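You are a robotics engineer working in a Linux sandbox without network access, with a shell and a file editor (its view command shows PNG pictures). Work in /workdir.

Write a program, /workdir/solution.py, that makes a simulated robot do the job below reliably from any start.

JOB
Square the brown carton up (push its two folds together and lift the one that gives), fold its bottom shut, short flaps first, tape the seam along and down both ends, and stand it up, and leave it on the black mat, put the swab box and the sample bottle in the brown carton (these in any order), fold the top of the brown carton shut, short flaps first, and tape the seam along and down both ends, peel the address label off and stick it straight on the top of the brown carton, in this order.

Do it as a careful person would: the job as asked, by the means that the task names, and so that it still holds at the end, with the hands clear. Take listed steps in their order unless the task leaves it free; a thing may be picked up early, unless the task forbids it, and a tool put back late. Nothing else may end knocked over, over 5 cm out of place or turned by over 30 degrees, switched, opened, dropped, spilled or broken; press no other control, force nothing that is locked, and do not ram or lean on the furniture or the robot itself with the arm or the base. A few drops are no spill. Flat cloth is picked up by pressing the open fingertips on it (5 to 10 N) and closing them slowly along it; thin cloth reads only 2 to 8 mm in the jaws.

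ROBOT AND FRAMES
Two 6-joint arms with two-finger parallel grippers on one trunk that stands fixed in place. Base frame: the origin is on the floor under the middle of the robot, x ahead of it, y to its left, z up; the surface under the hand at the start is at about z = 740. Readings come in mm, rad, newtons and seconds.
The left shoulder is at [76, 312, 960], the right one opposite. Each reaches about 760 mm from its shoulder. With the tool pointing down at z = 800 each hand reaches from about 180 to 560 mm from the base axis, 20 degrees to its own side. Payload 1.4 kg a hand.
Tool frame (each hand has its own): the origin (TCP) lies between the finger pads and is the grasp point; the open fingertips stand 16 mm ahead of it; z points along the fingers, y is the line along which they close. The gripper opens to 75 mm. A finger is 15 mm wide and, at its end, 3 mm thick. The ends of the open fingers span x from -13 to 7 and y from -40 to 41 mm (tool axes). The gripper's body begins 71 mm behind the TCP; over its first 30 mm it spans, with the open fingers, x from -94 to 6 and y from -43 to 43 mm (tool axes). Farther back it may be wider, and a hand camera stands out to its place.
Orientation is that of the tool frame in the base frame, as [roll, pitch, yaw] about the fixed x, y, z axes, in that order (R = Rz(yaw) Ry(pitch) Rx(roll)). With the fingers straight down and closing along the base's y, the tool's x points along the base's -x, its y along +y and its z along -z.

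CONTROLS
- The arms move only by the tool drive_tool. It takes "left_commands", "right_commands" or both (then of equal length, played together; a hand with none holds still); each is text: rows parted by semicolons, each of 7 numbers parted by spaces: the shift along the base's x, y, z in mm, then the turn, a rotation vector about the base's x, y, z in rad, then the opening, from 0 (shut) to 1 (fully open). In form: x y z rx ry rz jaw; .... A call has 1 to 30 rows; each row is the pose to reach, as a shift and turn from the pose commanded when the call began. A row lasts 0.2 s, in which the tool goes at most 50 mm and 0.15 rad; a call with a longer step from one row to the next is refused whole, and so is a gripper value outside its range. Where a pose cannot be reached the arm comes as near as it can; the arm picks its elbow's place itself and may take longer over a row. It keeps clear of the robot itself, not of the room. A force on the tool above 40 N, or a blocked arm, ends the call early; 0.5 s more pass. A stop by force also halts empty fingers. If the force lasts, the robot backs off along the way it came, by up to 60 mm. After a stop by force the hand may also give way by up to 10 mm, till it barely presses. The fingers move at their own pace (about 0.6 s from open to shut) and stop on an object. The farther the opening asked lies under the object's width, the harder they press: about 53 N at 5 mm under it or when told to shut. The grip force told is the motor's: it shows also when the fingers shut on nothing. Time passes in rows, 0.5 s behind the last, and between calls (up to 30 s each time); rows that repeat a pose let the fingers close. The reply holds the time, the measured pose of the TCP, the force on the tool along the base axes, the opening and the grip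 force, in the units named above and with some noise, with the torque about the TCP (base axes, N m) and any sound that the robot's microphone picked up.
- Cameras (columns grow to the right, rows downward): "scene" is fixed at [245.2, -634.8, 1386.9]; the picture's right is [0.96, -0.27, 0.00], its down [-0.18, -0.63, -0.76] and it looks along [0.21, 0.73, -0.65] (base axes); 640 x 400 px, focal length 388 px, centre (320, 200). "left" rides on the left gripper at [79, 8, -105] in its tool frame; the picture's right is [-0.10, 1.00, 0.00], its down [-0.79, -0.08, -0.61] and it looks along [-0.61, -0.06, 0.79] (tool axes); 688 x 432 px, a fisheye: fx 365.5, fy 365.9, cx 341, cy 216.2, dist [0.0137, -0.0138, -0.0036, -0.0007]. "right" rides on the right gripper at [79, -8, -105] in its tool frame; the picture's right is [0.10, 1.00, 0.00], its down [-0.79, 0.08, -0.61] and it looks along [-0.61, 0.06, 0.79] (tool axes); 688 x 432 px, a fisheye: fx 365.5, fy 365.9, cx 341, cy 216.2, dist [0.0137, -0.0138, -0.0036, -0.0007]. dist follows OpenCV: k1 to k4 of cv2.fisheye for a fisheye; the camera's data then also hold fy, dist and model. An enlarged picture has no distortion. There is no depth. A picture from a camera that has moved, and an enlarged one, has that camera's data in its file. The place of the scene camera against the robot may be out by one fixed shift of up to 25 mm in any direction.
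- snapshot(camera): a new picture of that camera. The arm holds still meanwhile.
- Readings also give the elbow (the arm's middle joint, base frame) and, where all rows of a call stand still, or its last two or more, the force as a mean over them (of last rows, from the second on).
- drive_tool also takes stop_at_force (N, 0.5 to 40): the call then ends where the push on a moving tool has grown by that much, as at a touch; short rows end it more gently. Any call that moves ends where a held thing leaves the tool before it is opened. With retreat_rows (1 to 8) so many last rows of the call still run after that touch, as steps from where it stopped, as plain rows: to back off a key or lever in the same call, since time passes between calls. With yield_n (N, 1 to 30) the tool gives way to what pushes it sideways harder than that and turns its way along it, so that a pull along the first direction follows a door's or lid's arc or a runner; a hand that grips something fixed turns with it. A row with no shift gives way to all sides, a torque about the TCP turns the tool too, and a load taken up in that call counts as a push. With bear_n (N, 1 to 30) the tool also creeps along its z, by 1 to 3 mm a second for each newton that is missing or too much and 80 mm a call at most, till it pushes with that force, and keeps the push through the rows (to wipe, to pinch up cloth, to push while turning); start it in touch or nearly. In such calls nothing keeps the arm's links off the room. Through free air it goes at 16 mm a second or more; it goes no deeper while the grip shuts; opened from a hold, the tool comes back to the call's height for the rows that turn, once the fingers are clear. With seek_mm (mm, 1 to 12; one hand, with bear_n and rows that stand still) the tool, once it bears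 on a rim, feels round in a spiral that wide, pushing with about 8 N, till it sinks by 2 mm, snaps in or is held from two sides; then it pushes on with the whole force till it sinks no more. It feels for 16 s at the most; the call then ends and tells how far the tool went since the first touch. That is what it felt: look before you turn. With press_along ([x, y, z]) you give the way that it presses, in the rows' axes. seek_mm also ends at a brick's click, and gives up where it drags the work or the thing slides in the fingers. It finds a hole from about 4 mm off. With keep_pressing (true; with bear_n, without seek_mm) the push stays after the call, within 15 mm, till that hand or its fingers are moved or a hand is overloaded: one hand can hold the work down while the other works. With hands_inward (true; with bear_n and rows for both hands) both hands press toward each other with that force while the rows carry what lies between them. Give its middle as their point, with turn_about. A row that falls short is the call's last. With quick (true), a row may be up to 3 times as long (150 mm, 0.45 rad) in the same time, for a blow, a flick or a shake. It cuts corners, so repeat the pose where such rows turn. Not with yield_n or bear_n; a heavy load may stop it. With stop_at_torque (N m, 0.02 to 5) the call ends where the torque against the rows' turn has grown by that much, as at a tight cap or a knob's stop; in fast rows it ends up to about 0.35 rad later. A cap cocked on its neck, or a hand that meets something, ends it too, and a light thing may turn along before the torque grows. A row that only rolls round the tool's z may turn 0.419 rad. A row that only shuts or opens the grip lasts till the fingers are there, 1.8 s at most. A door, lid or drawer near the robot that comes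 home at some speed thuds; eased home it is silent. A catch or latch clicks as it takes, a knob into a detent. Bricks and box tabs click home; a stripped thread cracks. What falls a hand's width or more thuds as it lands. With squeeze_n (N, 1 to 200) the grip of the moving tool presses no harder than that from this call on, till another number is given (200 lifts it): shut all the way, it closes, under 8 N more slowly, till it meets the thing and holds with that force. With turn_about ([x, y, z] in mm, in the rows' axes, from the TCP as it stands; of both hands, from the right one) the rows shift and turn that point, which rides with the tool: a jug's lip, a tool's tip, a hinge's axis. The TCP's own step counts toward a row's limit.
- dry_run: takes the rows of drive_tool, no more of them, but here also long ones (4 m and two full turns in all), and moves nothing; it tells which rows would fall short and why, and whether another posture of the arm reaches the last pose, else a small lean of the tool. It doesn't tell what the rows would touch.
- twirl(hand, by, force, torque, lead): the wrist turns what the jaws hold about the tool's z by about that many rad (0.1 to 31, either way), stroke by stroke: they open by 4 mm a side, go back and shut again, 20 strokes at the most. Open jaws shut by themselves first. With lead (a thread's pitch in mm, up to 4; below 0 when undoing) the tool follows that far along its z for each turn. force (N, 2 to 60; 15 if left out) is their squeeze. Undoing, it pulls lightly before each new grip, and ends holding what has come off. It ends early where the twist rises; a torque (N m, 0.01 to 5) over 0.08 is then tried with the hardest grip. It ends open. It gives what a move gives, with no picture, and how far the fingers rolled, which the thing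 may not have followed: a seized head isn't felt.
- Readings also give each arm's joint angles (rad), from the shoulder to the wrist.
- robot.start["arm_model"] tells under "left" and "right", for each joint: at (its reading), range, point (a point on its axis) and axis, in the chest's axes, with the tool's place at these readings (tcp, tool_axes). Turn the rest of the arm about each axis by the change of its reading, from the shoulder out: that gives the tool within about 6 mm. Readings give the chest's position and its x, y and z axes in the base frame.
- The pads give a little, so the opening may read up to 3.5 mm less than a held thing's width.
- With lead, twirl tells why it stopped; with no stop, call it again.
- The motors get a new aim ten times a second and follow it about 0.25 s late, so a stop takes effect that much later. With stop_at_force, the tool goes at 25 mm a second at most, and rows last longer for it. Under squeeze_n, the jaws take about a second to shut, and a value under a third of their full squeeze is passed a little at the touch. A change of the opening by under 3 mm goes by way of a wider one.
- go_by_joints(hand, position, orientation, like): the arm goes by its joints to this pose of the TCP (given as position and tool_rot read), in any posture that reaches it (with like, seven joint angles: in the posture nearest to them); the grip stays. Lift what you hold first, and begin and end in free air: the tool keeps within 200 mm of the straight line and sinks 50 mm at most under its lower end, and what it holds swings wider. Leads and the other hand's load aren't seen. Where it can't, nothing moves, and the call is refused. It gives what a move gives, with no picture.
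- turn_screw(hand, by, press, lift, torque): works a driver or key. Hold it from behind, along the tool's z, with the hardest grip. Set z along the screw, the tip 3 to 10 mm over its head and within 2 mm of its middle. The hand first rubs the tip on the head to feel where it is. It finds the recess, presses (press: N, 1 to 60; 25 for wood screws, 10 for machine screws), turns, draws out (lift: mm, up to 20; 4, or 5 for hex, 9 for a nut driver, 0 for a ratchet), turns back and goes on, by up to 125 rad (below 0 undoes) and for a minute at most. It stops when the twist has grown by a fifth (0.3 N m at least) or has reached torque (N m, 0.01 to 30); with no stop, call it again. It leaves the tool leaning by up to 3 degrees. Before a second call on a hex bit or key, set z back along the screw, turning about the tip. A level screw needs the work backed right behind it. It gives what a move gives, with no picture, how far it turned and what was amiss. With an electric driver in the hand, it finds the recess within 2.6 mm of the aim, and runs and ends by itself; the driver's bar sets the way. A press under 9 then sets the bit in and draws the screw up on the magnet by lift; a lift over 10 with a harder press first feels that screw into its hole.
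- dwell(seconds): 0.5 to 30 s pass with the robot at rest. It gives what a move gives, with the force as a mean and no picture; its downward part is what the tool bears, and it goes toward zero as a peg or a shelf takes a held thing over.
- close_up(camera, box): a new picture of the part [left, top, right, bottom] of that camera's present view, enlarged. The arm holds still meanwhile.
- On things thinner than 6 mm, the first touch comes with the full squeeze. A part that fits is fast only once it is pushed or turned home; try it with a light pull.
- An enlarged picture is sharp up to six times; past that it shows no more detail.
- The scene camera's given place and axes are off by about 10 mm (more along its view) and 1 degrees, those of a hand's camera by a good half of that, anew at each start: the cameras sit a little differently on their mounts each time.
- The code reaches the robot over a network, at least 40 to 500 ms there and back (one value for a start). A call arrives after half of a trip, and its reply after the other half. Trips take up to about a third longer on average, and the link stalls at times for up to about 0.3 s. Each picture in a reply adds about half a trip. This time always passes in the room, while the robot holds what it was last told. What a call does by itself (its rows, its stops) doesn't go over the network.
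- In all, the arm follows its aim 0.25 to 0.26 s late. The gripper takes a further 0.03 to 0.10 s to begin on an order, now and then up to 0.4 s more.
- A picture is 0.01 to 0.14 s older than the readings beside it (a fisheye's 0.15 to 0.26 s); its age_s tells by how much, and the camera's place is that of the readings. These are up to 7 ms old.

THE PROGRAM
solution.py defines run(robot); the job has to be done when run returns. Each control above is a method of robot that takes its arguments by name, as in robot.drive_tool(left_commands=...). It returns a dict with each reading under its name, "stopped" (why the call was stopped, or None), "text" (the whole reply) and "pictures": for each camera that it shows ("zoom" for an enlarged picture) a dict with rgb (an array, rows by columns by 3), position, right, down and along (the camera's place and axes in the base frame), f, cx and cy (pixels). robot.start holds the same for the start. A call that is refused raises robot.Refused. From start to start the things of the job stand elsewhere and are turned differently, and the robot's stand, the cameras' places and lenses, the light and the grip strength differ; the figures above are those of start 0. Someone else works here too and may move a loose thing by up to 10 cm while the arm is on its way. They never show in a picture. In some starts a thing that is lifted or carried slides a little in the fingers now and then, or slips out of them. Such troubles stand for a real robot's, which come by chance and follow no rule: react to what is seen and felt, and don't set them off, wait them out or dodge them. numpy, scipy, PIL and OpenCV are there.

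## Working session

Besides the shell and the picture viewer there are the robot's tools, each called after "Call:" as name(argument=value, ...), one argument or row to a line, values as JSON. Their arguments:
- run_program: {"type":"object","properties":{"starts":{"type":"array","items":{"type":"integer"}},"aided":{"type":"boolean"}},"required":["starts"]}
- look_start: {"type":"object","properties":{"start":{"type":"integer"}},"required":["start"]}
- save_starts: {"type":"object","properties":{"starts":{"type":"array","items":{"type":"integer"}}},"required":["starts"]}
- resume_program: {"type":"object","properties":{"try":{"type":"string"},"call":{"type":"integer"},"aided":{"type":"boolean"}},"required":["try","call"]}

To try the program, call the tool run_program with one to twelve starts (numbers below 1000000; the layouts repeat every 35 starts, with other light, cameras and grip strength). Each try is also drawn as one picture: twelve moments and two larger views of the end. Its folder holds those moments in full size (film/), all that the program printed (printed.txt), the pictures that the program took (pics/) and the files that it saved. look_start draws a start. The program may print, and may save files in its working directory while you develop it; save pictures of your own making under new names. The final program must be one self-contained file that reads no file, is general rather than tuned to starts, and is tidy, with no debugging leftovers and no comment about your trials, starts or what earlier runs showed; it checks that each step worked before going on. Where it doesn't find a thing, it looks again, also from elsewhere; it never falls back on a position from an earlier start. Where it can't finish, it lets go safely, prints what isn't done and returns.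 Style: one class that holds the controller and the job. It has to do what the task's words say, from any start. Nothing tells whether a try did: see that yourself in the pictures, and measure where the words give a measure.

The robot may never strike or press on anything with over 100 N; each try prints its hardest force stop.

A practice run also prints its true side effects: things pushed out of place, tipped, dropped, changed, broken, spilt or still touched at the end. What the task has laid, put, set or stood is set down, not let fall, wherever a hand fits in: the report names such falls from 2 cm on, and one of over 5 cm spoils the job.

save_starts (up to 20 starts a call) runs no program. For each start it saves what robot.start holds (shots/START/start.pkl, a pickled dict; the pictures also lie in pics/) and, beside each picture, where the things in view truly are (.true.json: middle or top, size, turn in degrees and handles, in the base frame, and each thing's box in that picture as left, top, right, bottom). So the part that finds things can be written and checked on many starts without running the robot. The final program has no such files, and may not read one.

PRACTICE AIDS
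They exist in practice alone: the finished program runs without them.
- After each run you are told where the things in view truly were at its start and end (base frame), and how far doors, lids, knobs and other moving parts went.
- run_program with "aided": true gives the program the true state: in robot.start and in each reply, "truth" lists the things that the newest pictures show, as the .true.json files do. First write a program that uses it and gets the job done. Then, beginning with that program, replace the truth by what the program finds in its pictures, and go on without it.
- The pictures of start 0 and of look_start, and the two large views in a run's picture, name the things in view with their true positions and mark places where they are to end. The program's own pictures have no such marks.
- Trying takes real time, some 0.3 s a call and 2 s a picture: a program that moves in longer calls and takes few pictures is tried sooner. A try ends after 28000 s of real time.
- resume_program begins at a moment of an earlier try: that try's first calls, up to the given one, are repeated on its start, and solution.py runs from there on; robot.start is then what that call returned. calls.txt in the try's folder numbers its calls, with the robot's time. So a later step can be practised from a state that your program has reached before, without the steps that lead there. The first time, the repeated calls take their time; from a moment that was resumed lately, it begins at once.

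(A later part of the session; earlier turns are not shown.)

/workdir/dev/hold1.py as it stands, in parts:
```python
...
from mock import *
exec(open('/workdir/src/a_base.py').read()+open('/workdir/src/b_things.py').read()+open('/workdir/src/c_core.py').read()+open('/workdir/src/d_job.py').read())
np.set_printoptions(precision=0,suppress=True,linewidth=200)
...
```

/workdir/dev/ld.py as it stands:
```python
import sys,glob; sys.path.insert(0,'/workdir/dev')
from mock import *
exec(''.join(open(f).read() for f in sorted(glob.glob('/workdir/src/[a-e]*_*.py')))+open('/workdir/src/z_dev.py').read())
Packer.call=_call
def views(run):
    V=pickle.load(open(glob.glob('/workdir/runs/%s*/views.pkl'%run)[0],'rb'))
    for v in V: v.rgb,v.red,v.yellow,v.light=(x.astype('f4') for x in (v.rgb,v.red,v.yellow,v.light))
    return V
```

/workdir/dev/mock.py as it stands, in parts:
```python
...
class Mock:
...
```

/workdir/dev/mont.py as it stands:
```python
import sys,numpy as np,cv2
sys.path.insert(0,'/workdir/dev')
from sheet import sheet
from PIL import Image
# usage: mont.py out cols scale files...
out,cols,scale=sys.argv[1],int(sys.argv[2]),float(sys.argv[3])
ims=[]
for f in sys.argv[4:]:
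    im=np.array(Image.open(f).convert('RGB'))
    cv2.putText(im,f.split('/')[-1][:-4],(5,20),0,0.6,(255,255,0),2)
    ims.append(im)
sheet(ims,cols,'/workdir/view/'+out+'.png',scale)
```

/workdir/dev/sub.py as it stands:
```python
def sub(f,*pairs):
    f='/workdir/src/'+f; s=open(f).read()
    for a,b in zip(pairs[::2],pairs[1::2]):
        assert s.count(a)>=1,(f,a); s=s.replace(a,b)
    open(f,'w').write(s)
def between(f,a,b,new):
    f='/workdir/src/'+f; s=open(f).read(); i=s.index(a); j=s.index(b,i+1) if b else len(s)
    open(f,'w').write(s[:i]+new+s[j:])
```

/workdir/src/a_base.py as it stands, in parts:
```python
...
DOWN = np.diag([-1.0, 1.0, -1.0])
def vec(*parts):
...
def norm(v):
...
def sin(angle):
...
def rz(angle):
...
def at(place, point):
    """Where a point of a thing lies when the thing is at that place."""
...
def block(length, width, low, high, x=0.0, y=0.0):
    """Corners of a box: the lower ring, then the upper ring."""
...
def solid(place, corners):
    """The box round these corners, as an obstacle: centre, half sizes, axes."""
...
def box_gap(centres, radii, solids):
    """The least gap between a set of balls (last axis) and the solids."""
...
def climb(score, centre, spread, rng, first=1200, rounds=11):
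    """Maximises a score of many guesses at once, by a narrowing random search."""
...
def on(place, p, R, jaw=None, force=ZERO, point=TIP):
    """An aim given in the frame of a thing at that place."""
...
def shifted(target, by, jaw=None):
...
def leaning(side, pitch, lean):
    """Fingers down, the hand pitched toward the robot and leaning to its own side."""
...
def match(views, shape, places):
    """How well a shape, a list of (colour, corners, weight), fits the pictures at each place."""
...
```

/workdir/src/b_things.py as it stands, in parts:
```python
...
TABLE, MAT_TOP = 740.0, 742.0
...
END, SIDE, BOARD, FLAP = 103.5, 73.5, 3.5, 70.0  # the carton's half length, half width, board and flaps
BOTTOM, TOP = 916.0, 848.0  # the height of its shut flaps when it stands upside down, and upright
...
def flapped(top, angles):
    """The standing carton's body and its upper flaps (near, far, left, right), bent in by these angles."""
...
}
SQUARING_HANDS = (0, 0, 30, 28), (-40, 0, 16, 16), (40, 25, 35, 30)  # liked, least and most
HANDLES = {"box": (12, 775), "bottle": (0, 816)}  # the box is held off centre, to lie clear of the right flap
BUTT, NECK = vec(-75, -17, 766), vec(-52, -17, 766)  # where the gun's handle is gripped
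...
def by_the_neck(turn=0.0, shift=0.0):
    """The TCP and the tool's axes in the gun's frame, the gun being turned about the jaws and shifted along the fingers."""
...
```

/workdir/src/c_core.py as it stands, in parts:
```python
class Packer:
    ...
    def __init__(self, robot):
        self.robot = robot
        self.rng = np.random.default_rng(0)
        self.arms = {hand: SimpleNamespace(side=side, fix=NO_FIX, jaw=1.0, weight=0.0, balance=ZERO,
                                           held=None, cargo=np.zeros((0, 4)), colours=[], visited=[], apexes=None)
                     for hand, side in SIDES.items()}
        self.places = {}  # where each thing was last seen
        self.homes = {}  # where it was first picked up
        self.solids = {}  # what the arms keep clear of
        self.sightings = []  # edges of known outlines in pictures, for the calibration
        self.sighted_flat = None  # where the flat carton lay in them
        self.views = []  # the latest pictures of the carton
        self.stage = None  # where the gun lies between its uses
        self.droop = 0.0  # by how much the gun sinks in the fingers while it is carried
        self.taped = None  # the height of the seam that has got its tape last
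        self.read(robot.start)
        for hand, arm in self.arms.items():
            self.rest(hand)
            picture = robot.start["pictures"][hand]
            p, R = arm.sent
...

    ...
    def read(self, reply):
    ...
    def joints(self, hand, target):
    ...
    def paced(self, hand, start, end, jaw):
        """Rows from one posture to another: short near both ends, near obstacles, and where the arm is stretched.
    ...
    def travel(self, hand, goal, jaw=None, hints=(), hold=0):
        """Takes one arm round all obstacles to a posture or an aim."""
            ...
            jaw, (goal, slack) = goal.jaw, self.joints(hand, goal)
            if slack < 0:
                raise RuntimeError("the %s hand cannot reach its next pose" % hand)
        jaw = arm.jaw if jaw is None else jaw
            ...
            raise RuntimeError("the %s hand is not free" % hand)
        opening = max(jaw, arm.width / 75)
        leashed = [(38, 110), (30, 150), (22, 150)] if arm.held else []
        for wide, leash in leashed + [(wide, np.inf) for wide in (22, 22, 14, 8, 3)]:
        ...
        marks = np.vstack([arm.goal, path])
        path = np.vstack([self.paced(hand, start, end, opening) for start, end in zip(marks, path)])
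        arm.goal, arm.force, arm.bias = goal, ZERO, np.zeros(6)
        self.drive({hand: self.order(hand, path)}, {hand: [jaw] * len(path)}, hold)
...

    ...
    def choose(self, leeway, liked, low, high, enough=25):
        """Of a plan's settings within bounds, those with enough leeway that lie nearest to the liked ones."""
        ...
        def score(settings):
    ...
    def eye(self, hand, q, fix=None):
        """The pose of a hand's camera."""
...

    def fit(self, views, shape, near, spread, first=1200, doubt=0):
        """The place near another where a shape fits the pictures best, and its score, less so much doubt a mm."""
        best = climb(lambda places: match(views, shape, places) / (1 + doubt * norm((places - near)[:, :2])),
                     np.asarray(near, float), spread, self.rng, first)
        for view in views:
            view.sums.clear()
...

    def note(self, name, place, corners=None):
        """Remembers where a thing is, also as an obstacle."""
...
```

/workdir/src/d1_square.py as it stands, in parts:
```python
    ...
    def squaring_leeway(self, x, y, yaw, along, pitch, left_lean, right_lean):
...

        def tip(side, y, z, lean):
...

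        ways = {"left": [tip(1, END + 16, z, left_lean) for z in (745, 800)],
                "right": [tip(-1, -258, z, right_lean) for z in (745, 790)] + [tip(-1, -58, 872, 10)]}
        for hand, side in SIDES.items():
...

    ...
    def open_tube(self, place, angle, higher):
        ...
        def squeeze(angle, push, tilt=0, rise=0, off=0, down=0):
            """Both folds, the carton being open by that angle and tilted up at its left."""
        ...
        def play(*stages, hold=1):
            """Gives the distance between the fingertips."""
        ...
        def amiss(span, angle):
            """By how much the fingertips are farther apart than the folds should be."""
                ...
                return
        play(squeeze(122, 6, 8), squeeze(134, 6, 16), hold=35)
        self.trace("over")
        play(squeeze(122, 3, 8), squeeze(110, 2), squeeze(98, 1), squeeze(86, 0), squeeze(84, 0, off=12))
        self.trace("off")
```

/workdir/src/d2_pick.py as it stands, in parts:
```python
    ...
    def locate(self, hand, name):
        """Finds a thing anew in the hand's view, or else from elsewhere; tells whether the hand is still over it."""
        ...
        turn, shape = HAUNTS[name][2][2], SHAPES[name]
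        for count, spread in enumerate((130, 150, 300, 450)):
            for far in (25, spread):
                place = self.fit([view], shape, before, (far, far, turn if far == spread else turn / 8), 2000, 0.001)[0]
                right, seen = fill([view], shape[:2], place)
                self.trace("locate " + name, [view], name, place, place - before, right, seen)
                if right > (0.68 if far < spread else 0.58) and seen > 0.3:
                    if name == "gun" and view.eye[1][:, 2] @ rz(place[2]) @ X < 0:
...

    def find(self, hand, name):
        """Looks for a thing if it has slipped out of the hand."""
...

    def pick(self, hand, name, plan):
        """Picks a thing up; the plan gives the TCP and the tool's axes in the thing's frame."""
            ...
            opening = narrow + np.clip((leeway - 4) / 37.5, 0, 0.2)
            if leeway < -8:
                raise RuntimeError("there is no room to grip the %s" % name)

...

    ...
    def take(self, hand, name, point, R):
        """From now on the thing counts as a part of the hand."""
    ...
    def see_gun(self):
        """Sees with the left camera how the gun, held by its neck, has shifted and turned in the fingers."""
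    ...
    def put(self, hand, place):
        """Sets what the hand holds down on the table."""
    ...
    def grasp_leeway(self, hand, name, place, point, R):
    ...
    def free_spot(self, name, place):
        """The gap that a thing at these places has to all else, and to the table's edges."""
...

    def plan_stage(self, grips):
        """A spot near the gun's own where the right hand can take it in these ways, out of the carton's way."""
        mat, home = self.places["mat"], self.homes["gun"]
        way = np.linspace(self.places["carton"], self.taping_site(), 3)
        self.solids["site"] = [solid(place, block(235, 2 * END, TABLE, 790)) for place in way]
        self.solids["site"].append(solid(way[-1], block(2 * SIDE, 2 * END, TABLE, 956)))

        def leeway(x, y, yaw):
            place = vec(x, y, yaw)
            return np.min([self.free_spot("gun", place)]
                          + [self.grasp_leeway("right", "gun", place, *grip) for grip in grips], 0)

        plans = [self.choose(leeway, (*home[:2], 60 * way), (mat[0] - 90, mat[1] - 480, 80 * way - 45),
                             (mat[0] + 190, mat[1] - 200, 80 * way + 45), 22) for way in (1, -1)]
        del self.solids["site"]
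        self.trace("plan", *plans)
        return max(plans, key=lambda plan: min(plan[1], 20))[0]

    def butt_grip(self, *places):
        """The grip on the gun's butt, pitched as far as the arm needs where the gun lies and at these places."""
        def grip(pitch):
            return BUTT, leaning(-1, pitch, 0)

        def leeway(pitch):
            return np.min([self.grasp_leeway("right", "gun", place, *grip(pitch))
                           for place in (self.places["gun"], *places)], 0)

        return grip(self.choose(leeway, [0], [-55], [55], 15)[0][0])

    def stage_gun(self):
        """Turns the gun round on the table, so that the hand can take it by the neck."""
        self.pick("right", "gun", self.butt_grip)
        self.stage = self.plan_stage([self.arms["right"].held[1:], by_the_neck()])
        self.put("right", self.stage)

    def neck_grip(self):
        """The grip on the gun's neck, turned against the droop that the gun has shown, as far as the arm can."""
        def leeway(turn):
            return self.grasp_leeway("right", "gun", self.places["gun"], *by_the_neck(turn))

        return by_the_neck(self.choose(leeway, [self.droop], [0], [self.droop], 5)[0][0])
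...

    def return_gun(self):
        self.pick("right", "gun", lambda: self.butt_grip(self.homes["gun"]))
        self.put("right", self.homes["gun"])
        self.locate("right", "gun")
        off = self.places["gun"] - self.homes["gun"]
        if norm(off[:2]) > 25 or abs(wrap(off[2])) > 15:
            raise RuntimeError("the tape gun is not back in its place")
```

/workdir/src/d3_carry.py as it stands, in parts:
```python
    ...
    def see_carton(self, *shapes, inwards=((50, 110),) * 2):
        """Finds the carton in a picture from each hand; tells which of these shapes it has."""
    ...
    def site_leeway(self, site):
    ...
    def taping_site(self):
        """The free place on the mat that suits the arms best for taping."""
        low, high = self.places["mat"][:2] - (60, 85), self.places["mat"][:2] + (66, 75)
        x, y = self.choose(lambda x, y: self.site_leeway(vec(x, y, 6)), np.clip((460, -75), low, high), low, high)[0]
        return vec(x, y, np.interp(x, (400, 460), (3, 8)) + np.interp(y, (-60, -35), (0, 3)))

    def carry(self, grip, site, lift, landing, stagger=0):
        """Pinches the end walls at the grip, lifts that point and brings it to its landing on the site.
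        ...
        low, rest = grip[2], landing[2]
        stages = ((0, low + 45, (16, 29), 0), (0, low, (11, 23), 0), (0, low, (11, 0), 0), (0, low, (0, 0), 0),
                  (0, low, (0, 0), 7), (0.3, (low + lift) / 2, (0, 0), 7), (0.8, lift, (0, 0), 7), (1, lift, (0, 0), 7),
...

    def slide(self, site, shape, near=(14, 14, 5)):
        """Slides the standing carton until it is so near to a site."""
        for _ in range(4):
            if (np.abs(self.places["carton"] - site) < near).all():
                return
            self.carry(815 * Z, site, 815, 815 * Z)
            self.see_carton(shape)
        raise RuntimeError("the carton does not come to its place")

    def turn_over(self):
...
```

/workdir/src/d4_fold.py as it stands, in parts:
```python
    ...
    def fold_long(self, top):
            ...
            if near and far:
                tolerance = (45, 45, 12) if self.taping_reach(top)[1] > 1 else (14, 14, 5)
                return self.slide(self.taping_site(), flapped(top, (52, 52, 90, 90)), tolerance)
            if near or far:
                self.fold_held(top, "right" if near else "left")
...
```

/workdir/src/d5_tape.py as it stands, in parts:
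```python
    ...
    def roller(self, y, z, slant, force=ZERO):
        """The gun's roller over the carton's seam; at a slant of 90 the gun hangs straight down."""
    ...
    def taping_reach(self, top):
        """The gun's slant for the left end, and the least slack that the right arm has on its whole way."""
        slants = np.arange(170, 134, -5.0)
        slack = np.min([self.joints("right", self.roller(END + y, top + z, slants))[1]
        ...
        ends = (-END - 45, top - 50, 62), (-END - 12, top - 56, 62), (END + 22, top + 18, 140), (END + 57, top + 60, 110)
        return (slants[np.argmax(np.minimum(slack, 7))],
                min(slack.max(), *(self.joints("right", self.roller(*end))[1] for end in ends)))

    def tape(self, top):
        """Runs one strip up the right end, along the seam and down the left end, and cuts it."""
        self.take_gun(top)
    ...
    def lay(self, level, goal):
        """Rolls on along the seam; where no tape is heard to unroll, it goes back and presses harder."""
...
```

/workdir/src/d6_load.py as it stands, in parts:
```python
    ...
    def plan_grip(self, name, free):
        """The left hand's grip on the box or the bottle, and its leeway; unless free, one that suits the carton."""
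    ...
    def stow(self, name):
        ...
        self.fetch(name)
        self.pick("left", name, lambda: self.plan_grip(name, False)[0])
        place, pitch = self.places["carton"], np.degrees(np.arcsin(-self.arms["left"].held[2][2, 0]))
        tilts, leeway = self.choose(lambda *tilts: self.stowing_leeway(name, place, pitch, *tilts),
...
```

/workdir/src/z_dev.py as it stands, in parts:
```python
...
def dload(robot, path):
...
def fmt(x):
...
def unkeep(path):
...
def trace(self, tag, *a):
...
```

```bash
cd /workdir && cat > /tmp/e2.py <<'E'
exec(open('/workdir/dev/sub.py').read())
sub('c_core.py','''        self.droop = 0.0  # by how much the gun sinks in the fingers while it is carried
''','',
'''            if slack < 0:
                raise RuntimeError("the %s hand cannot reach its next pose" % hand)''','''            if slack < -1:
                raise RuntimeError("the %s hand cannot reach its next pose" % hand)''',
'''        opening = max(jaw, arm.width / 75)
''','''        opening = arm.width / 75 if arm.held else jaw
''',
'''        path = np.vstack([self.paced(hand, start, end, opening) for start, end in zip(marks, path)])
''','''        shutting = [arm.goal] * 3 * bool(jaw < arm.jaw - 0.3)
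        path = np.vstack(shutting + [self.paced(hand, start, end, opening) for start, end in zip(marks, path)])
''')
sub('b_things.py','(-40, 0, 16, 16)','(-40, 0, 23, 16)')
sub('d1_square.py','tip(-1, -58, 872, 10)','tip(-1, -38, 866, 10)',
'''                return
        play(squeeze(122, 6, 8), squeeze(134, 6, 16), hold=35)
        self.trace("over")
        play(squeeze(122, 3, 8), squeeze(110, 2), squeeze(98, 1), squeeze(86, 0), squeeze(84, 0, off=12))
''','''                return
            if amiss(span, step) > 35:
                play(squeeze(step - 20, 1), squeeze(step - 30, 0, off=15))
                return
        play(squeeze(122, 6, 8), squeeze(134, 6, 16), hold=35)
        self.trace("over")
        play(squeeze(122, 3, 8), squeeze(110, 2), squeeze(98, 1), squeeze(86, 0), squeeze(84, 0, off=12))
''')
sub('d2_pick.py','def pick(self, hand, name, plan):','def pick(self, hand, name, plan, tightest=-8):','if leeway < -8:','if leeway < tightest:')
between('d2_pick.py','    def plan_stage(','    def return_gun(','''    def plan_stage(self, grips):
        """A spot near the gun's own where the right hand can take it in these ways, out of the carton's way."""
        mat, home = self.places["mat"], self.homes["gun"]
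        way = np.linspace(self.places["carton"], self.taping_site(), 3)
        self.solids["site"] = [solid(place, block(235, 2 * END, TABLE, 790)) for place in way]
        self.solids["site"].append(solid(way[-1], block(2 * SIDE, 2 * END, TABLE, 956)))

        def leeway(x, y, yaw):
            place = vec(x, y, yaw)
            return np.min([self.free_spot("gun", place)]
                          + [self.grasp_leeway("right", "gun", place, *grip) for grip in grips], 0)

        plans = [self.choose(leeway, (*home[:2], 60 * way), (mat[0] - 90, mat[1] - 480, 80 * way - 45),
                             (mat[0] + 190, mat[1] - 200, 80 * way + 45), 22) for way in (1, -1)]
        del self.solids["site"]
        self.trace("plan", *plans)
        return max(plans, key=lambda plan: min(plan[1], 20))[0]

    def gun_grip(self, *places):
        """A grip on the gun's handle, best on its butt, that suits where it lies and these places; and its leeway."""
        def plan(point, heading, most):
            def grip(pitch, lean):
                return point, rz(heading) @ leaning(-1, pitch, lean)

            def leeway(*settings):
                return np.min([self.grasp_leeway("right", "gun", place, *grip(*settings))
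                               for place in (self.places["gun"], *places)], 0)

            settings, gap = self.choose(leeway, (0, 0), -most, most, 15)
            self.trace("plan", "gun grip", heading, settings, gap)
            return grip(*settings), gap

        plans = []
        for point, heading, *most in ((BUTT, 0, 55, 0), (NECK, 180, 15, 0), (BUTT, 0, 55, 25), (NECK, 180, 15, 25)):
            plans.append(plan(point, heading, np.array(most)))
            if plans[-1][1] > 2:
                break
        return max(plans, key=lambda plan: plan[1])

    def stage_gun(self, grip=by_the_neck()):
        """Turns the gun round on the table, so that the hand can take it with that grip."""
        self.pick("right", "gun", lambda: self.gun_grip()[0])
        self.stage = self.plan_stage([self.arms["right"].held[1:], grip])
        self.put("right", self.stage)

    def take_gun(self, top):
        """Brings the gun to the carton's right end; if it slides more than the arm can make up for, grips it anew."""
        ready, least = self.roller(-END - 45, top - 50, 62), min(0, self.taping_reach(top)[1] - 1)
        for tolerance in (2, 4, 6, 8, 12):
            self.find("right", "gun")
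            if self.grasp_leeway("right", "gun", self.places["gun"], *by_the_neck()) < -5:
                self.stage_gun()
            self.pick("right", "gun", by_the_neck)
            self.travel("right", ready, hold=1)
            along, _, across, turn = self.see_gun()
            for left_over in np.linspace(0, turn, 7):
                self.take("right", "gun", *by_the_neck(turn - left_over, across - 193 * sin(left_over)))
                if self.taping_reach(top)[1] > least:
                    break
            if abs(along - 5) < 13 and abs(left_over) < tolerance:
                return
            self.put("right", self.stage)
        raise RuntimeError("the tape gun keeps sliding in the fingers")

''')
sub('d2_pick.py','''        self.pick("right", "gun", lambda: self.butt_grip(self.homes["gun"]))
        self.put("right", self.homes["gun"])
        self.locate("right", "gun")
        off = self.places["gun"] - self.homes["gun"]
''','''        home = self.homes["gun"]
        self.find("right", "gun")
        if self.gun_grip(home)[1] < -4:
            self.stage_gun((BUTT, DOWN))
        self.pick("right", "gun", lambda: self.gun_grip(home)[0])
        self.put("right", home)
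        self.locate("right", "gun")
        off = self.places["gun"] - home
''')
sub('d3_carry.py','''        low, high = self.places["mat"][:2] - (60, 85), self.places["mat"][:2] + (66, 75)
        x, y = self.choose(lambda x, y: self.site_leeway(vec(x, y, 6)), np.clip((460, -75), low, high), low, high)[0]
        return vec(x, y, np.interp(x, (400, 460), (3, 8)) + np.interp(y, (-60, -35), (0, 3)))
''','''        low, high = self.places["mat"][:2] - (60, 92), self.places["mat"][:2] + (80, 75)
        liked = np.clip((np.interp(low[1], (-70, -40), (460, 478)), -75), low, high)
        x, y = self.choose(lambda x, y: self.site_leeway(vec(x, y, 6)), liked, low, high)[0]
        return vec(x, y, np.interp(x, (400, 460), (2, 8)) + np.interp(y, (-65, -35), (0, 5)))
''','(16, 29), 0)','(16, 36), 0)',
'''    def slide(self, site, shape, near=(14, 14, 5)):
        """Slides the standing carton until it is so near to a site."""
        for _ in range(4):
            if (np.abs(self.places["carton"] - site) < near).all():
                return
            self.carry(815 * Z, site, 815, 815 * Z)
            self.see_carton(shape)
        raise RuntimeError("the carton does not come to its place")
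''','''    def slide(self, site, shape, near=(14, 14, 5), enough=bool):
        """Slides the standing carton until it is so near to a site, or stands well enough."""
        for leniency in (1, 1, 1.3, 1.6, 2):
            if enough() or (np.abs(self.places["carton"] - site) < leniency * np.array(near)).all():
                return
            self.carry(815 * Z, site, 815, 815 * Z)
            self.see_carton(shape)
        raise RuntimeError("the carton does not come to its place")
''')
sub('d4_fold.py','''                tolerance = (45, 45, 12) if self.taping_reach(top)[1] > 1 else (14, 14, 5)
                return self.slide(self.taping_site(), flapped(top, (52, 52, 90, 90)), tolerance)
''','''                return self.slide(self.taping_site(), flapped(top, (52, 52, 90, 90)), (7, 8, 3), lambda: self.tapeable(top))
''')
sub('d5_tape.py','np.arange(170, 134, -5.0)','np.arange(170, 149, -2.5)','np.minimum(slack, 7)','np.minimum(slack, 3.5)',
'''    def tape(self, top):
''','''    def tapeable(self, top):
        """Whether the carton stands where the right arm reaches all, and low enough for the left one to pass over it."""
        (slant, slack), off = self.taping_reach(top), self.places["carton"] - self.taping_site()
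        return slack > 2 and slant >= 155 - 5 * (top == TOP) and (np.abs(off) < (45, 45, 12)).all() and off[2] < 5 + off[0] / 6

    def tape(self, top):
''')
sub('d6_load.py','''        self.pick("left", name, lambda: self.plan_grip(name, False)[0])
''','''        self.pick("left", name, lambda: self.plan_grip(name, False)[0], -2)
''')
E
python3 /tmp/e2.py; cat > /tmp/t6.py <<'E'
exec(open('/workdir/dev/lay.py').read().split("if __name__")[0])
seen=set()
for n in range(35):
    P=lay(n); m=P.places['mat']
    if tuple(m) in seen: continue
    seen.add(tuple(m))
    for k in ('gun','box','bottle'): P.solids.pop(k,None)
    site=P.taping_site(); o=[]
    for top in (BOTTOM,TOP):
        P.note('carton',site,block(2*SIDE,2*END,MAT_TOP,top)); P.take('right','gun',*by_the_neck()); sl,slack=P.taping_reach(top)
        def hold(x, y, heading, pitch, roll):
            return on(site, vec(x, y, top), rz(heading) @ leaning(1, pitch, 0) @ rz(roll), 0)
        def leeway(*s): return P.leeway({"left": [shifted(hold(*s), z * Z) for z in (-15, 65)]}, ["carton"], True)
        P.arms['right'].q=P.joints('right',P.roller(END+22,top-10,sl))[0]; P.arms['right'].jaw=.3
        s,g=P.choose(leeway, (0, 0, -40, 35, 0), (-30, -60, -90, 10, -90), (30, 40, 10, 45, 90), 35)
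        o.append('%s %s gap %s %s|'%(sl,fmt(slack),fmt(g),P.tapeable(top)))
    print(n,fmt(m[:2]),fmt(site),*o)
E
python3 /tmp/t6.py
```

```text
0 (435 -50) (460 -75 8) 170.0 24 gap 35 True| 170.0 10 gap 40 True|
2 (485 0.0) (460 -75 8) 170.0 24 gap 35 True| 170.0 10 gap 40 True|
3 (385 0.0) (460 -75 8) 170.0 24 gap 35 True| 170.0 10 gap 40 True|
6 (335 0.0) (415 -75 3) 170.0 15 gap 23 True| 167.5 5 gap 29 True|
8 (435 0.0) (460 -75 8) 170.0 24 gap 35 True| 170.0 10 gap 40 True|
11 (485 -50) (460 -75 8) 170.0 24 gap 35 True| 170.0 10 gap 40 True|
12 (485 -100) (460 -75 8) 170.0 24 gap 35 True| 170.0 10 gap 40 True|
14 (385 -50) (460 -75 8) 170.0 24 gap 35 True| 170.0 10 gap 40 True|
16 (535 -150) (475 -75 8) 170.0 22 gap 35 True| 170.0 11 gap 46 True|
18 (335 -50) (415 -75 3) 170.0 15 gap 23 True| 167.5 5 gap 29 True|
21 (435 50) (477 -42 12) 165.0 16 gap 28 True| 162.5 13 gap 35 True|
24 (385 50) (465 -42 12) 170.0 18 gap 23 True| 165.0 12 gap 30 True|
25 (485 -150) (460 -75 8) 170.0 24 gap 35 True| 170.0 10 gap 40 True|
31 (335 50) (415 -42 7) 162.5 14 gap 1.4 True| 160.0 5 gap 3 True|
34 (485 50) (477 -42 12) 165.0 16 gap 28 True| 162.5 13 gap 35 True|
```

```bash
cd /workdir && cat > /tmp/e3.py <<'E'
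exec(open('/workdir/dev/sub.py').read())
sub('d3_carry.py','''        return vec(x, y, np.interp(x, (400, 460), (2, 8)) + np.interp(y, (-65, -35), (0, 5)))
''','''        return vec(x, y, np.interp(x, (400, 460), (0.25, 1)) * np.interp(y, (-65, -35), (8, 13)))
''','enough=bool','enough=lambda: False')
E
python3 /tmp/e3.py; python3 /tmp/t6.py | grep -E '^(6|21|31) '; cat > /tmp/t7.py <<'E'
exec(open("/workdir/dev/ld.py").read())
P=dload(Mock(0),'/workdir/runs/099_start30/step5.pkl'); P.trace=lambda *a:print(*map(fmt,a))
for pl in ((573,-422,85),(573,-422,-85),(600,-350,170),(500,-450,-140),(620,-300,0)):
    P.note('gun',vec(*pl)); print(pl); g,l=P.gun_grip(); print('   ->',l); 
    if l>-8: print(P.plan_stage([g,by_the_neck()]))
P=dload(Mock(0),'/workdir/runs/099_start31/step11.pkl'); P.trace=lambda *a:print(*map(fmt,a))
print(P.places['gun'],P.homes['gun']); P.note('gun',vec(243,-210,126)); print(P.gun_grip(P.homes['gun'])[1]); g,l=P.gun_grip(); print(P.plan_stage([g,(BUTT,DOWN)]))
E
python3 /tmp/t7.py
```

```text
6 (335 0.0) (415 -75 3) 170.0 15 gap 23 True| 167.5 5 gap 29 True|
21 (435 50) (477 -42 12) 165.0 16 gap 28 True| 162.5 13 gap 35 True|
31 (335 50) (415 -42 5) 155.0 10 gap 10 True| 155.0 5 gap 14 True|
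(573, -422, 85)
plan gun grip 0 (-37 0.0) -19
plan gun grip 180 (15 0.0) -87
plan gun grip 0 (-6 -6) 15
   -> 15.030404549340725
plan ((482 -308 54) 22) ((526 -365 -69) 23)
[ 482.5 -308.5   54.1]
(573, -422, -85)
plan gun grip 0 (0.0 0.0) 38
   -> 38.006786802351584
plan ((482 -308 55) 22) ((529 -374 -70) 23)
[ 482.1 -307.9   54.6]
(600, -350, 170)
plan gun grip 0 (-14 0.0) -183
plan gun grip 180 (15 0.0) -183
plan gun grip 0 (-19 25) -156
plan gun grip 180 (15 13) -172
   -> -155.99950573238672
(500, -450, -140)
plan gun grip 0 (-24 0.0) -13
plan gun grip 180 (0.0 0.0) 29
   -> 29.171303718754178
plan ((486 -308 55) 22) ((520 -348 -67) 22)
[ 485.9 -307.5   54.9]
(620, -300, 0)
plan gun grip 0 (14 0.0) 15
   -> 15.004164953179767
plan ((484 -308 55) 22) ((370 -290 -54) 23)
[ 483.8 -307.5   55. ]
[ 233.4 -211.2  119.5] [ 362.9 -248.6   15.5]
plan gun grip 0 (0.0 0.0) 24
24.480547091987084
plan gun grip 0 (0.0 0.0) 37
plan ((233 -209 118) 22) ((383 -265 -42) 23)
[ 232.6 -208.8  118.1]
```

```bash
cd /workdir && tail -14 runs/099_start31/log.txt | cut -c1-200
```

```text
654 grip gun 22 36 l(212 328 977) F(1 -1 0) r(272 -245 751) F(0 0 0) C=[448 -22 794] y-87 t90 BB=90 BT=52 FB=90 FT=53 LB~89 LT~88 LW~87 RB=89 RT=89
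TROUBLE travel<_dtravel<take_gun<tape<close RuntimeError('the right hand cannot reach its next pose')
670 put gun (230 -211 123) l(212 328 977) F(1 0 0) r(269 -242 819) F(0 0 -1) C=[448 -22 794] y-87 t90 BB=90 BT=52 FB=90 FT=53 LB~89 LT~88 LW~87 RB=89 RT=89
674 locate gun (224 -203 124) (-6 8 1.0) 0.7 0.8 C=[448 -22 794] y-87 t90 BB=90 BT=52 FB=90 FT=53 LB~89 LT~88 LW~87 RB=89 RT=89
676 locate gun (227 -210 125) (2.7 -7 0.7) 0.6 0.6 C=[448 -22 794] y-87 t90 BB=90 BT=52 FB=90 FT=53 LB~89 LT~88 LW~87 RB=89 RT=89
676 locate gun (340 -75 -29) (116 128 -153) 0.3 0.0 C=[448 -22 794] y-87 t90 BB=90 BT=52 FB=90 FT=53 LB~89 LT~88 LW~87 RB=89 RT=89
678 locate gun (227 -204 125) (4 -1.4 0.7) 0.8 0.4 C=[448 -22 794] y-87 t90 BB=90 BT=52 FB~90 FT=53 LB~89 LT=88 LW~87 RB=89 RT=89
680 locate gun (220 -197 124) (-7 8 -0.7) 0.7 0.9 C=[448 -22 794] y-87 t90 BB=90 BT=52 FB=90 FT=53 LB~89 LT~88 LW~87 RB=89 RT=89
680 locate gun (220 -197 124) (-7 7 -0.6) 0.7 0.9 C=[448 -22 794] y-87 t90 BB=90 BT=52 FB=90 FT=53 LB~89 LT~88 LW~87 RB=89 RT=89
682 locate gun (227 -209 125) (7 -12 0.6) 0.6 0.6 C=[448 -22 794] y-87 t90 BB=90 BT=52 FB=90 FT=53 LB~89 LT~88 LW~87 RB=89 RT=89
682 locate gun (373 -47 265) (153 150 141) 0.7 0.9 C=[448 -22 794] y-87 t90 BB=90 BT=52 FB=90 FT=53 LB~89 LT~88 LW~87 RB=89 RT=89
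TROUBLE pick<return_gun<give_up RuntimeError('there is no room to grip the gun')
Not done: fold and tape the long top flaps; leave the carton on the mat; stick the label on; put the tape gun back
END calls 686 cpu 90 time 1417.4 troubles 8 MB 278
```

```bash
cd /workdir && ls runs/099_start31/v*locate_gun.jpg | tail -7; python3 dev/mont.py a 3 0.9 $(ls runs/099_start31/v*locate_gun.jpg | tail -6)
```

```text
runs/099_start31/v65_locate_gun.jpg
runs/099_start31/v66_locate_gun.jpg
runs/099_start31/v67_locate_gun.jpg
runs/099_start31/v68_locate_gun.jpg
runs/099_start31/v69_locate_gun.jpg
runs/099_start31/v70_locate_gun.jpg
runs/099_start31/v71_locate_gun.jpg
```

View /workdir/view/a.png

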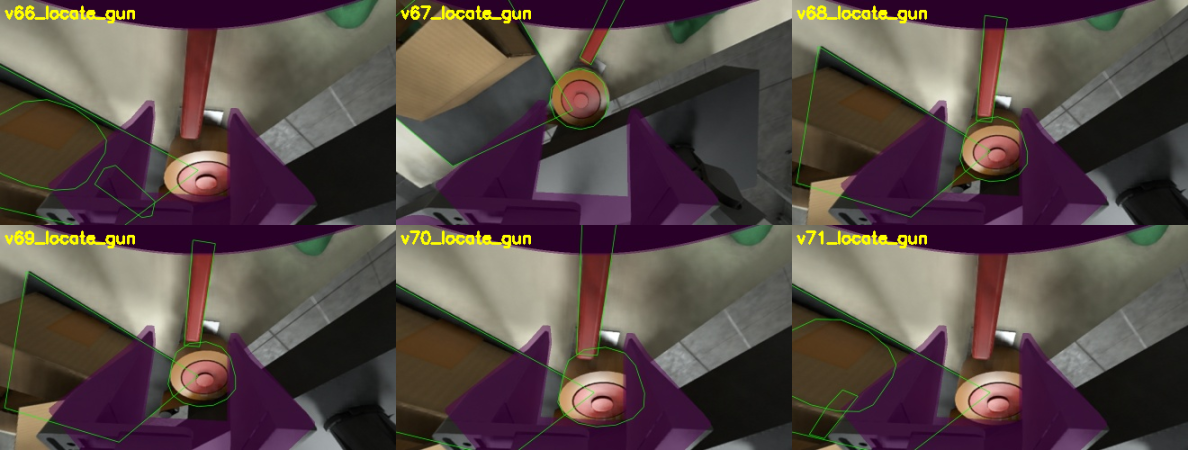

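```bash
cd /workdir && cat > /tmp/e4.py <<'E'
exec(open('/workdir/dev/sub.py').read())
sub('c_core.py','''    def fit(self, views, shape, near, spread, first=1200, doubt=0):
        """The place near another where a shape fits the pictures best, and its score, less so much doubt a mm."""
        best = climb(lambda places: match(views, shape, places) / (1 + doubt * norm((places - near)[:, :2])),
                     np.asarray(near, float), spread, self.rng, first)
''','''    def fit(self, views, shape, near, spread, first=1200, likely=lambda places: 1):
        """The place near another where a shape fits the pictures best, and its score."""
        best = climb(lambda places: match(views, shape, places) * likely(places), np.asarray(near, float), spread,
                     self.rng, first)
''')
sub('d2_pick.py','''        for count, spread in enumerate((130, 150, 300, 450)):
''','''
        def likely(places):
            """What the carton hides is not seen, and a thing is sooner near where it was than far off."""
            sight = np.linspace(view.eye[0], at(places, shape[:2][-1][1].mean(0)), 12, axis=1)
            return (box_gap(sight, -10, self.solids["carton"]) > 0) / (1 + norm((places - before)[:, :2]) / 1000)

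        for count, spread in enumerate((130, 150, 300, 450)):
''','2000, 0.001)[0]','2000, likely)[0]')
E
python3 /tmp/e4.py; cat > /tmp/t8.py <<'E'
exec(open("/workdir/dev/ld.py").read())
P=dload(Mock(0),'/workdir/runs/099_start31/step11.pkl'); P.trace=lambda t,v,n,*a:print(t,*map(fmt,a))
P.note('carton',vec(387,-30,3),flapped(TOP,(52,52,90,90)))
for f in sorted(glob.glob('/workdir/runs/099_start31/k*locate_gun.pkl'))[-7:]:
    k=unkeep(f); P.note('gun',vec(224,-203,124)); P.snap=lambda h:k.V[0]; P.look=lambda *a,**kw:1/0
    try: print(P.locate('right','gun'))
    except ZeroDivisionError: print('look again')
E
python3 /tmp/t8.py; ./res -
```

```text
locate gun (227 -211 125) (2.7 -8 0.7) 0.6 0.6
locate gun (345 -324 304) (121 -121 180) 0.4 1.0
look again
locate gun (227 -210 125) (2.5 -7 0.7) 0.6 0.6
locate gun (224 -206 124) (0.4 -3 0.3) 0.6 0.7
True
locate gun (227 -204 125) (3 -1.5 0.6) 0.8 0.4
True
locate gun (219 -196 124) (-5 7 0.0) 0.7 0.9
True
locate gun (219 -196 124) (-5 7 0.1) 0.7 0.9
locate gun (219 -196 124) (-5 7 -0.0) 0.7 0.9
True
locate gun (227 -209 125) (2.7 -6 0.7) 0.6 0.6
locate gun (334 -88 154) (110 115 30) 0.4 0.4
look again
locate gun (227 -209 125) (2.7 -6 0.7) 0.6 0.6
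locate gun (334 -88 154) (110 115 30) 0.4 0.4
look again
2344 solution.py
```

```bash
cd /workdir && cat > /tmp/e5.py <<'E'
exec(open('/workdir/dev/sub.py').read())
sub('d2_pick.py','for far in (25, spread):','for far, enough in ((25, 0.68), (spread, 0.58), (15, 0.5)):','if right > (0.68 if far < spread else 0.58) and seen > 0.3:','if right > enough and seen > 0.3:')
E
python3 /tmp/e5.py; python3 /tmp/t8.py | grep -c True; ./res -; cp -r src backup/src_1855
```

```text
7
2344 solution.py
```

Call:
run_program(
  starts=[59,63,66,69,67,65,61,56,53,51,47,52],
  aided=true,
)

```text
start 59: the program ran to its end; ended at 1409 s after 646 calls; force stops 0; side effects: none; picture: runs/100_start59/film.png
truly, at the start (base frame, mm): brown carton middle [399.0, 90.0, 744.0], turned -98.0 degrees; black mat top [385.0, 50.0, 742.0], turned -90.0 degrees; swab box middle [399.0, 324.0, 760.0], turned 91.0 degrees; brown carton inside top [355.0, 97.0, 815.0], turned -98.0 degrees; sample bottle middle [316.0, 306.0, 777.0], turned -113.0 degrees; address label middle [488.0, 331.0, 815.0], turned -88.0 degrees; brown carton back bottom flap middle [293.0, -36.0, 753.0], turned to 0.0 degrees (shut 90.0, open 0.0); brown carton back wall middle [379.0, -48.0, 753.0], turned to 178.0 degrees (shut 90.0, open 0.0); brown carton front bottom flap middle [313.0, 103.0, 744.0], turned to 0.0 degrees (shut 90.0, open 0.0); brown carton left bottom flap middle [322.0, 132.0, 750.0], turned to 0.0 degrees (shut 90.0, open 0.0); brown carton left wall middle [403.0, 120.0, 750.0], turned to 2.0 degrees (shut 90.0, open 0.0); brown carton back top flap middle [464.0, -61.0, 753.0], turned to 0.0 degrees (shut 90.0, open 0.0); brown carton front top flap middle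 [484.0, 78.0, 744.0], turned to 0.0 degrees (shut 90.0, open 0.0); brown carton left top flap middle [485.0, 108.0, 750.0], turned to 0.0 degrees (shut 90.0, open 0.0); label feeder middle [514.0, 332.0, 777.0], turned -88.0 degrees; red tape gun middle [495.0, -274.0, 769.0], turned 3.0 degrees
truly, at the end (base frame, mm): brown carton middle [508.0, -12.0, 794.0], turned -82.0 degrees; black mat top [385.0, 50.0, 742.0], turned -90.0 degrees; address label middle [437.0, -25.0, 847.0], turned -172.0 degrees; green tea towel middle [358.0, -426.0, 757.0]; brown carton right top flap middle [447.0, -88.0, 840.0], turned to 91.5 degrees (shut 90.0, open 0.0); label feeder middle [514.0, 332.0, 777.0], turned -88.0 degrees; brown carton right wall middle [452.0, -123.0, 794.0], turned to 89.5 degrees (shut 90.0, open 0.0); brown carton left wall middle [422.0, 78.0, 794.0], turned to 89.5 degrees (shut 90.0, open 0.0); red tape gun middle [497.0, -274.0, 769.0], turned 3.0 degrees; brown carton back top flap middle [402.0, -28.0, 845.0], turned to 90.4 degrees (shut 90.0, open 0.0); brown carton left top flap middle [428.0, 43.0, 841.0], turned to 90.0 degrees (shut 90.0, open 0.0); brown carton back wall middle [366.0, -34.0, 794.0], turned to 90.5 degrees (shut 90.0, open 0.0); red cloth middle [327.0, -612.0, 757.0]; brown carton front top flap middle [473.0, -17.0, 845.0], turned to 90.3 degrees (shut 90.0, open 0.0); blue cloth middle [484.0, -589.0, 757.0]
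truly, parts that move: brown carton back bottom flap turns from 90 (shut) to 0 (open) degrees: 0 at the start, 0 to 90.3 on the way, 90 at the end; brown carton back wall turns from 90 (shut) to 0 (open) degrees: 178 at the start, 45 to 178 on the way, 90.5 at the end; brown carton front bottom flap turns from 90 (shut) to 0 (open) degrees: 0 at the start, 0 to 90.4 on the way, 90 at the end; brown carton left bottom flap turns from 90 (shut) to 0 (open) degrees: 0 at the start, 0 to 152 on the way, 89.7 at the end; brown carton left wall turns from 90 (shut) to 0 (open) degrees: 2 at the start, 2 to 135 on the way, 89.5 at the end; brown carton back top flap turns from 90 (shut) to 0 (open) degrees: 0 at the start, -0.1 to 90.5 on the way, 90.4 at the end; brown carton front top flap turns from 90 (shut) to 0 (open) degrees: 0 at the start, -1.2 to 90.5 on the way, 90.3 at the end; brown carton left top flap turns from 90 (shut) to 0 (open) degrees: 0 at the start, -0.2 to 136.3 on the way, 90 at the end

start 63: the program ran to its end; ended at 1254 s after 507 calls; force stops 0; side effects: none; picture: runs/100_start63/film.png
truly, at the start (base frame, mm): brown carton middle [430.0, 120.0, 744.0], turned -90.0 degrees; black mat top [435.0, 50.0, 742.0], turned -90.0 degrees; swab box middle [359.0, 333.0, 760.0], turned 9.0 degrees; brown carton inside top [385.0, 120.0, 815.0], turned -90.0 degrees; sample bottle middle [486.0, 370.0, 777.0], turned -50.0 degrees; address label middle [590.0, 325.0, 815.0], turned -90.0 degrees; brown carton back bottom flap middle [344.0, -20.0, 753.0], turned to 0.0 degrees (shut 90.0, open 0.0); brown carton right bottom flap middle [348.0, -50.0, 746.0], turned to -0.0 degrees (shut 90.0, open 0.0); brown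 carton back wall middle [430.0, -20.0, 753.0], turned to 178.0 degrees (shut 90.0, open 0.0); brown carton front bottom flap middle [344.0, 120.0, 744.0], turned to 0.0 degrees (shut 90.0, open 0.0); brown carton right wall middle [430.0, -50.0, 746.0], turned to 2.0 degrees (shut 90.0, open 0.0); brown carton left bottom flap middle [348.0, 150.0, 750.0], turned to 0.0 degrees (shut 90.0, open 0.0); brown carton left wall middle [430.0, 150.0, 750.0], turned to 2.0 degrees (shut 90.0, open 0.0); brown carton back top flap middle [516.0, -20.0, 753.0], turned to 0.0 degrees (shut 90.0, open 0.0); brown carton right top flap middle [512.0, -50.0, 746.0], turned to -0.0 degrees (shut 90.0, open 0.0); brown carton left top flap middle [512.0, 150.0, 750.0], turned to 0.0 degrees (shut 90.0, open 0.0)
truly, at the end (base frame, mm): brown carton middle [537.0, -12.0, 794.0], turned -89.0 degrees; address label middle [462.0, -17.0, 847.0], turned -179.0 degrees; green tea towel middle [408.0, -426.0, 757.0]; red tape gun middle [464.0, -247.0, 769.0], turned 10.0 degrees; brown carton right top flap middle [466.0, -82.0, 841.0], turned to 90.7 degrees (shut 90.0, open 0.0); brown carton right wall middle [467.0, -117.0, 794.0], turned to 88.6 degrees (shut 90.0, open 0.0); brown carton left wall middle [463.0, 86.0, 794.0], turned to 88.6 degrees (shut 90.0, open 0.0); red cloth middle [377.0, -612.0, 757.0]; brown carton left top flap middle [465.0, 51.0, 841.0], turned to 89.9 degrees (shut 90.0, open 0.0); brown carton back top flap middle [429.0, -18.0, 845.0], turned to 90.2 degrees (shut 90.0, open 0.0); brown carton back wall middle [394.0, -19.0, 794.0], turned to 91.4 degrees (shut 90.0, open 0.0); brown carton front top flap middle [502.0, -13.0, 845.0], turned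 to 90.3 degrees (shut 90.0, open 0.0); label feeder middle [616.0, 325.0, 777.0], turned -90.0 degrees
truly, parts that move: brown carton back bottom flap turns from 90 (shut) to 0 (open) degrees: 0 at the start, 0 to 90.3 on the way, 90 at the end; brown carton right bottom flap turns from 90 (shut) to 0 (open) degrees: -0 at the start, -0 to 150 on the way, 89.7 at the end; brown carton back wall turns from 90 (shut) to 0 (open) degrees: 178 at the start, 45 to 178 on the way, 91.4 at the end; brown carton front bottom flap turns from 90 (shut) to 0 (open) degrees: 0 at the start, 0 to 90.4 on the way, 90 at the end; brown carton right wall turns from 90 (shut) to 0 (open) degrees: 2 at the start, 2 to 135 on the way, 88.6 at the end; brown carton left bottom flap turns from 90 (shut) to 0 (open) degrees: 0 at the start, 0 to 150.8 on the way, 89.7 at the end; brown carton left wall turns from 90 (shut) to 0 (open) degrees: 2 at the start, 2 to 135 on the way, 88.6 at the end; brown carton back top flap turns from 90 (shut) to 0 (open) degrees: 0 at the start, 0 to 90.4 on the way, 90.2 at the end

start 66: the program ran to its end; ended at 1806 s after 743 calls; force stops 0; side effects: none; picture: runs/100_start66/film.png
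truly, at the start (base frame, mm): brown carton middle [325.0, 64.0, 744.0], turned -89.0 degrees; black mat top [335.0, 50.0, 742.0], turned -90.0 degrees; swab box middle [420.0, 348.0, 760.0], turned -89.0 degrees; brown carton inside top [281.0, 63.0, 815.0], turned -89.0 degrees; sample bottle middle [231.0, 352.0, 777.0], turned -145.0 degrees; address label middle [519.0, 306.0, 815.0], turned -81.0 degrees; brown carton back bottom flap middle [242.0, -78.0, 753.0], turned to 0.0 degrees (shut 90.0, open 0.0); brown carton back wall middle [329.0, -76.0, 753.0], turned to 178.0 degrees (shut 90.0, open 0.0); brown carton front bottom flap middle [239.0, 62.0, 744.0], turned to 0.0 degrees (shut 90.0, open 0.0); brown carton left bottom flap middle [242.0, 92.0, 750.0], turned to 0.0 degrees (shut 90.0, open 0.0); brown carton left wall middle [324.0, 94.0, 750.0], turned to 2.0 degrees (shut 90.0, open 0.0); brown carton right bottom flap middle [247.0, -108.0, 746.0], turned to -0.0 degrees (shut 90.0, open 0.0); brown carton right wall middle [329.0, -106.0, 746.0], turned to 2.0 degrees (shut 90.0, open 0.0); brown carton back top flap middle [415.0, -74.0, 753.0], turned to 0.0 degrees (shut 90.0, open 0.0); brown carton front top flap middle [411.0, 66.0, 744.0], turned to 0.0 degrees (shut 90.0, open 0.0); brown carton left top flap middle [407.0, 96.0, 750.0], turned to 0.0 degrees (shut 90.0, open 0.0)
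truly, at the end (base frame, mm): brown carton middle [454.0, -13.0, 794.0], turned -91.0 degrees; black mat top [335.0, 50.0, 742.0], turned -90.0 degrees; address label middle [380.0, -18.0, 847.0], turned 179.0 degrees; green tea towel middle [308.0, -426.0, 757.0]; red tape gun middle [372.0, -271.0, 769.0], turned 12.0 degrees; brown carton right wall middle [380.0, -117.0, 794.0], turned to 87.3 degrees (shut 90.0, open 0.0); brown carton right top flap middle [379.0, -81.0, 841.0], turned to 90.3 degrees (shut 90.0, open 0.0); brown carton left wall middle [384.0, 87.0, 794.0], turned to 87.3 degrees (shut 90.0, open 0.0); brown carton left top flap middle [385.0, 51.0, 841.0], turned to 90.0 degrees (shut 90.0, open 0.0); brown carton back top flap middle [346.0, -17.0, 845.0], turned to 90.3 degrees (shut 90.0, open 0.0); red cloth middle [277.0, -612.0, 757.0]; brown carton back wall middle [310.0, -16.0, 794.0], turned to 92.7 degrees (shut 90.0, open 0.0); label feeder middle [545.0, 310.0, 777.0], turned -81.0 degrees; brown carton front top flap middle [418.0, -13.0, 845.0], turned to 90.3 degrees (shut 90.0, open 0.0); blue cloth middle [434.0, -589.0, 757.0]; short divider middle [533.0, -570.0, 771.0], turned -90.0 degrees
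truly, parts that move: brown carton back bottom flap turns from 90 (shut) to 0 (open) degrees: 0 at the start, 0 to 90.4 on the way, 90 at the end; brown carton back wall turns from 90 (shut) to 0 (open) degrees: 178 at the start, 45 to 178 on the way, 92.7 at the end; brown carton front bottom flap turns from 90 (shut) to 0 (open) degrees: 0 at the start, 0 to 90.4 on the way, 90 at the end; brown carton left bottom flap turns from 90 (shut) to 0 (open) degrees: 0 at the start, 0 to 149 on the way, 89.7 at the end; brown carton left wall turns from 90 (shut) to 0 (open) degrees: 2 at the start, 2 to 135 on the way, 87.3 at the end; brown carton right bottom flap turns from 90 (shut) to 0 (open) degrees: -0 at the start, -0 to 153.2 on the way, 89.7 at the end; brown carton right wall turns from 90 (shut) to 0 (open) degrees: 2 at the start, 2 to 135 on the way, 87.3 at the end; brown carton back top flap turns from 90 (shut) to 0 (open) degrees: 0 at the start, -1.2 to 90.4 on the way, 90.3 at the end

start 69: the program ran to its end; ended at 1295 s after 628 calls; force stops 0; side effects: none; picture: runs/100_start69/film.png
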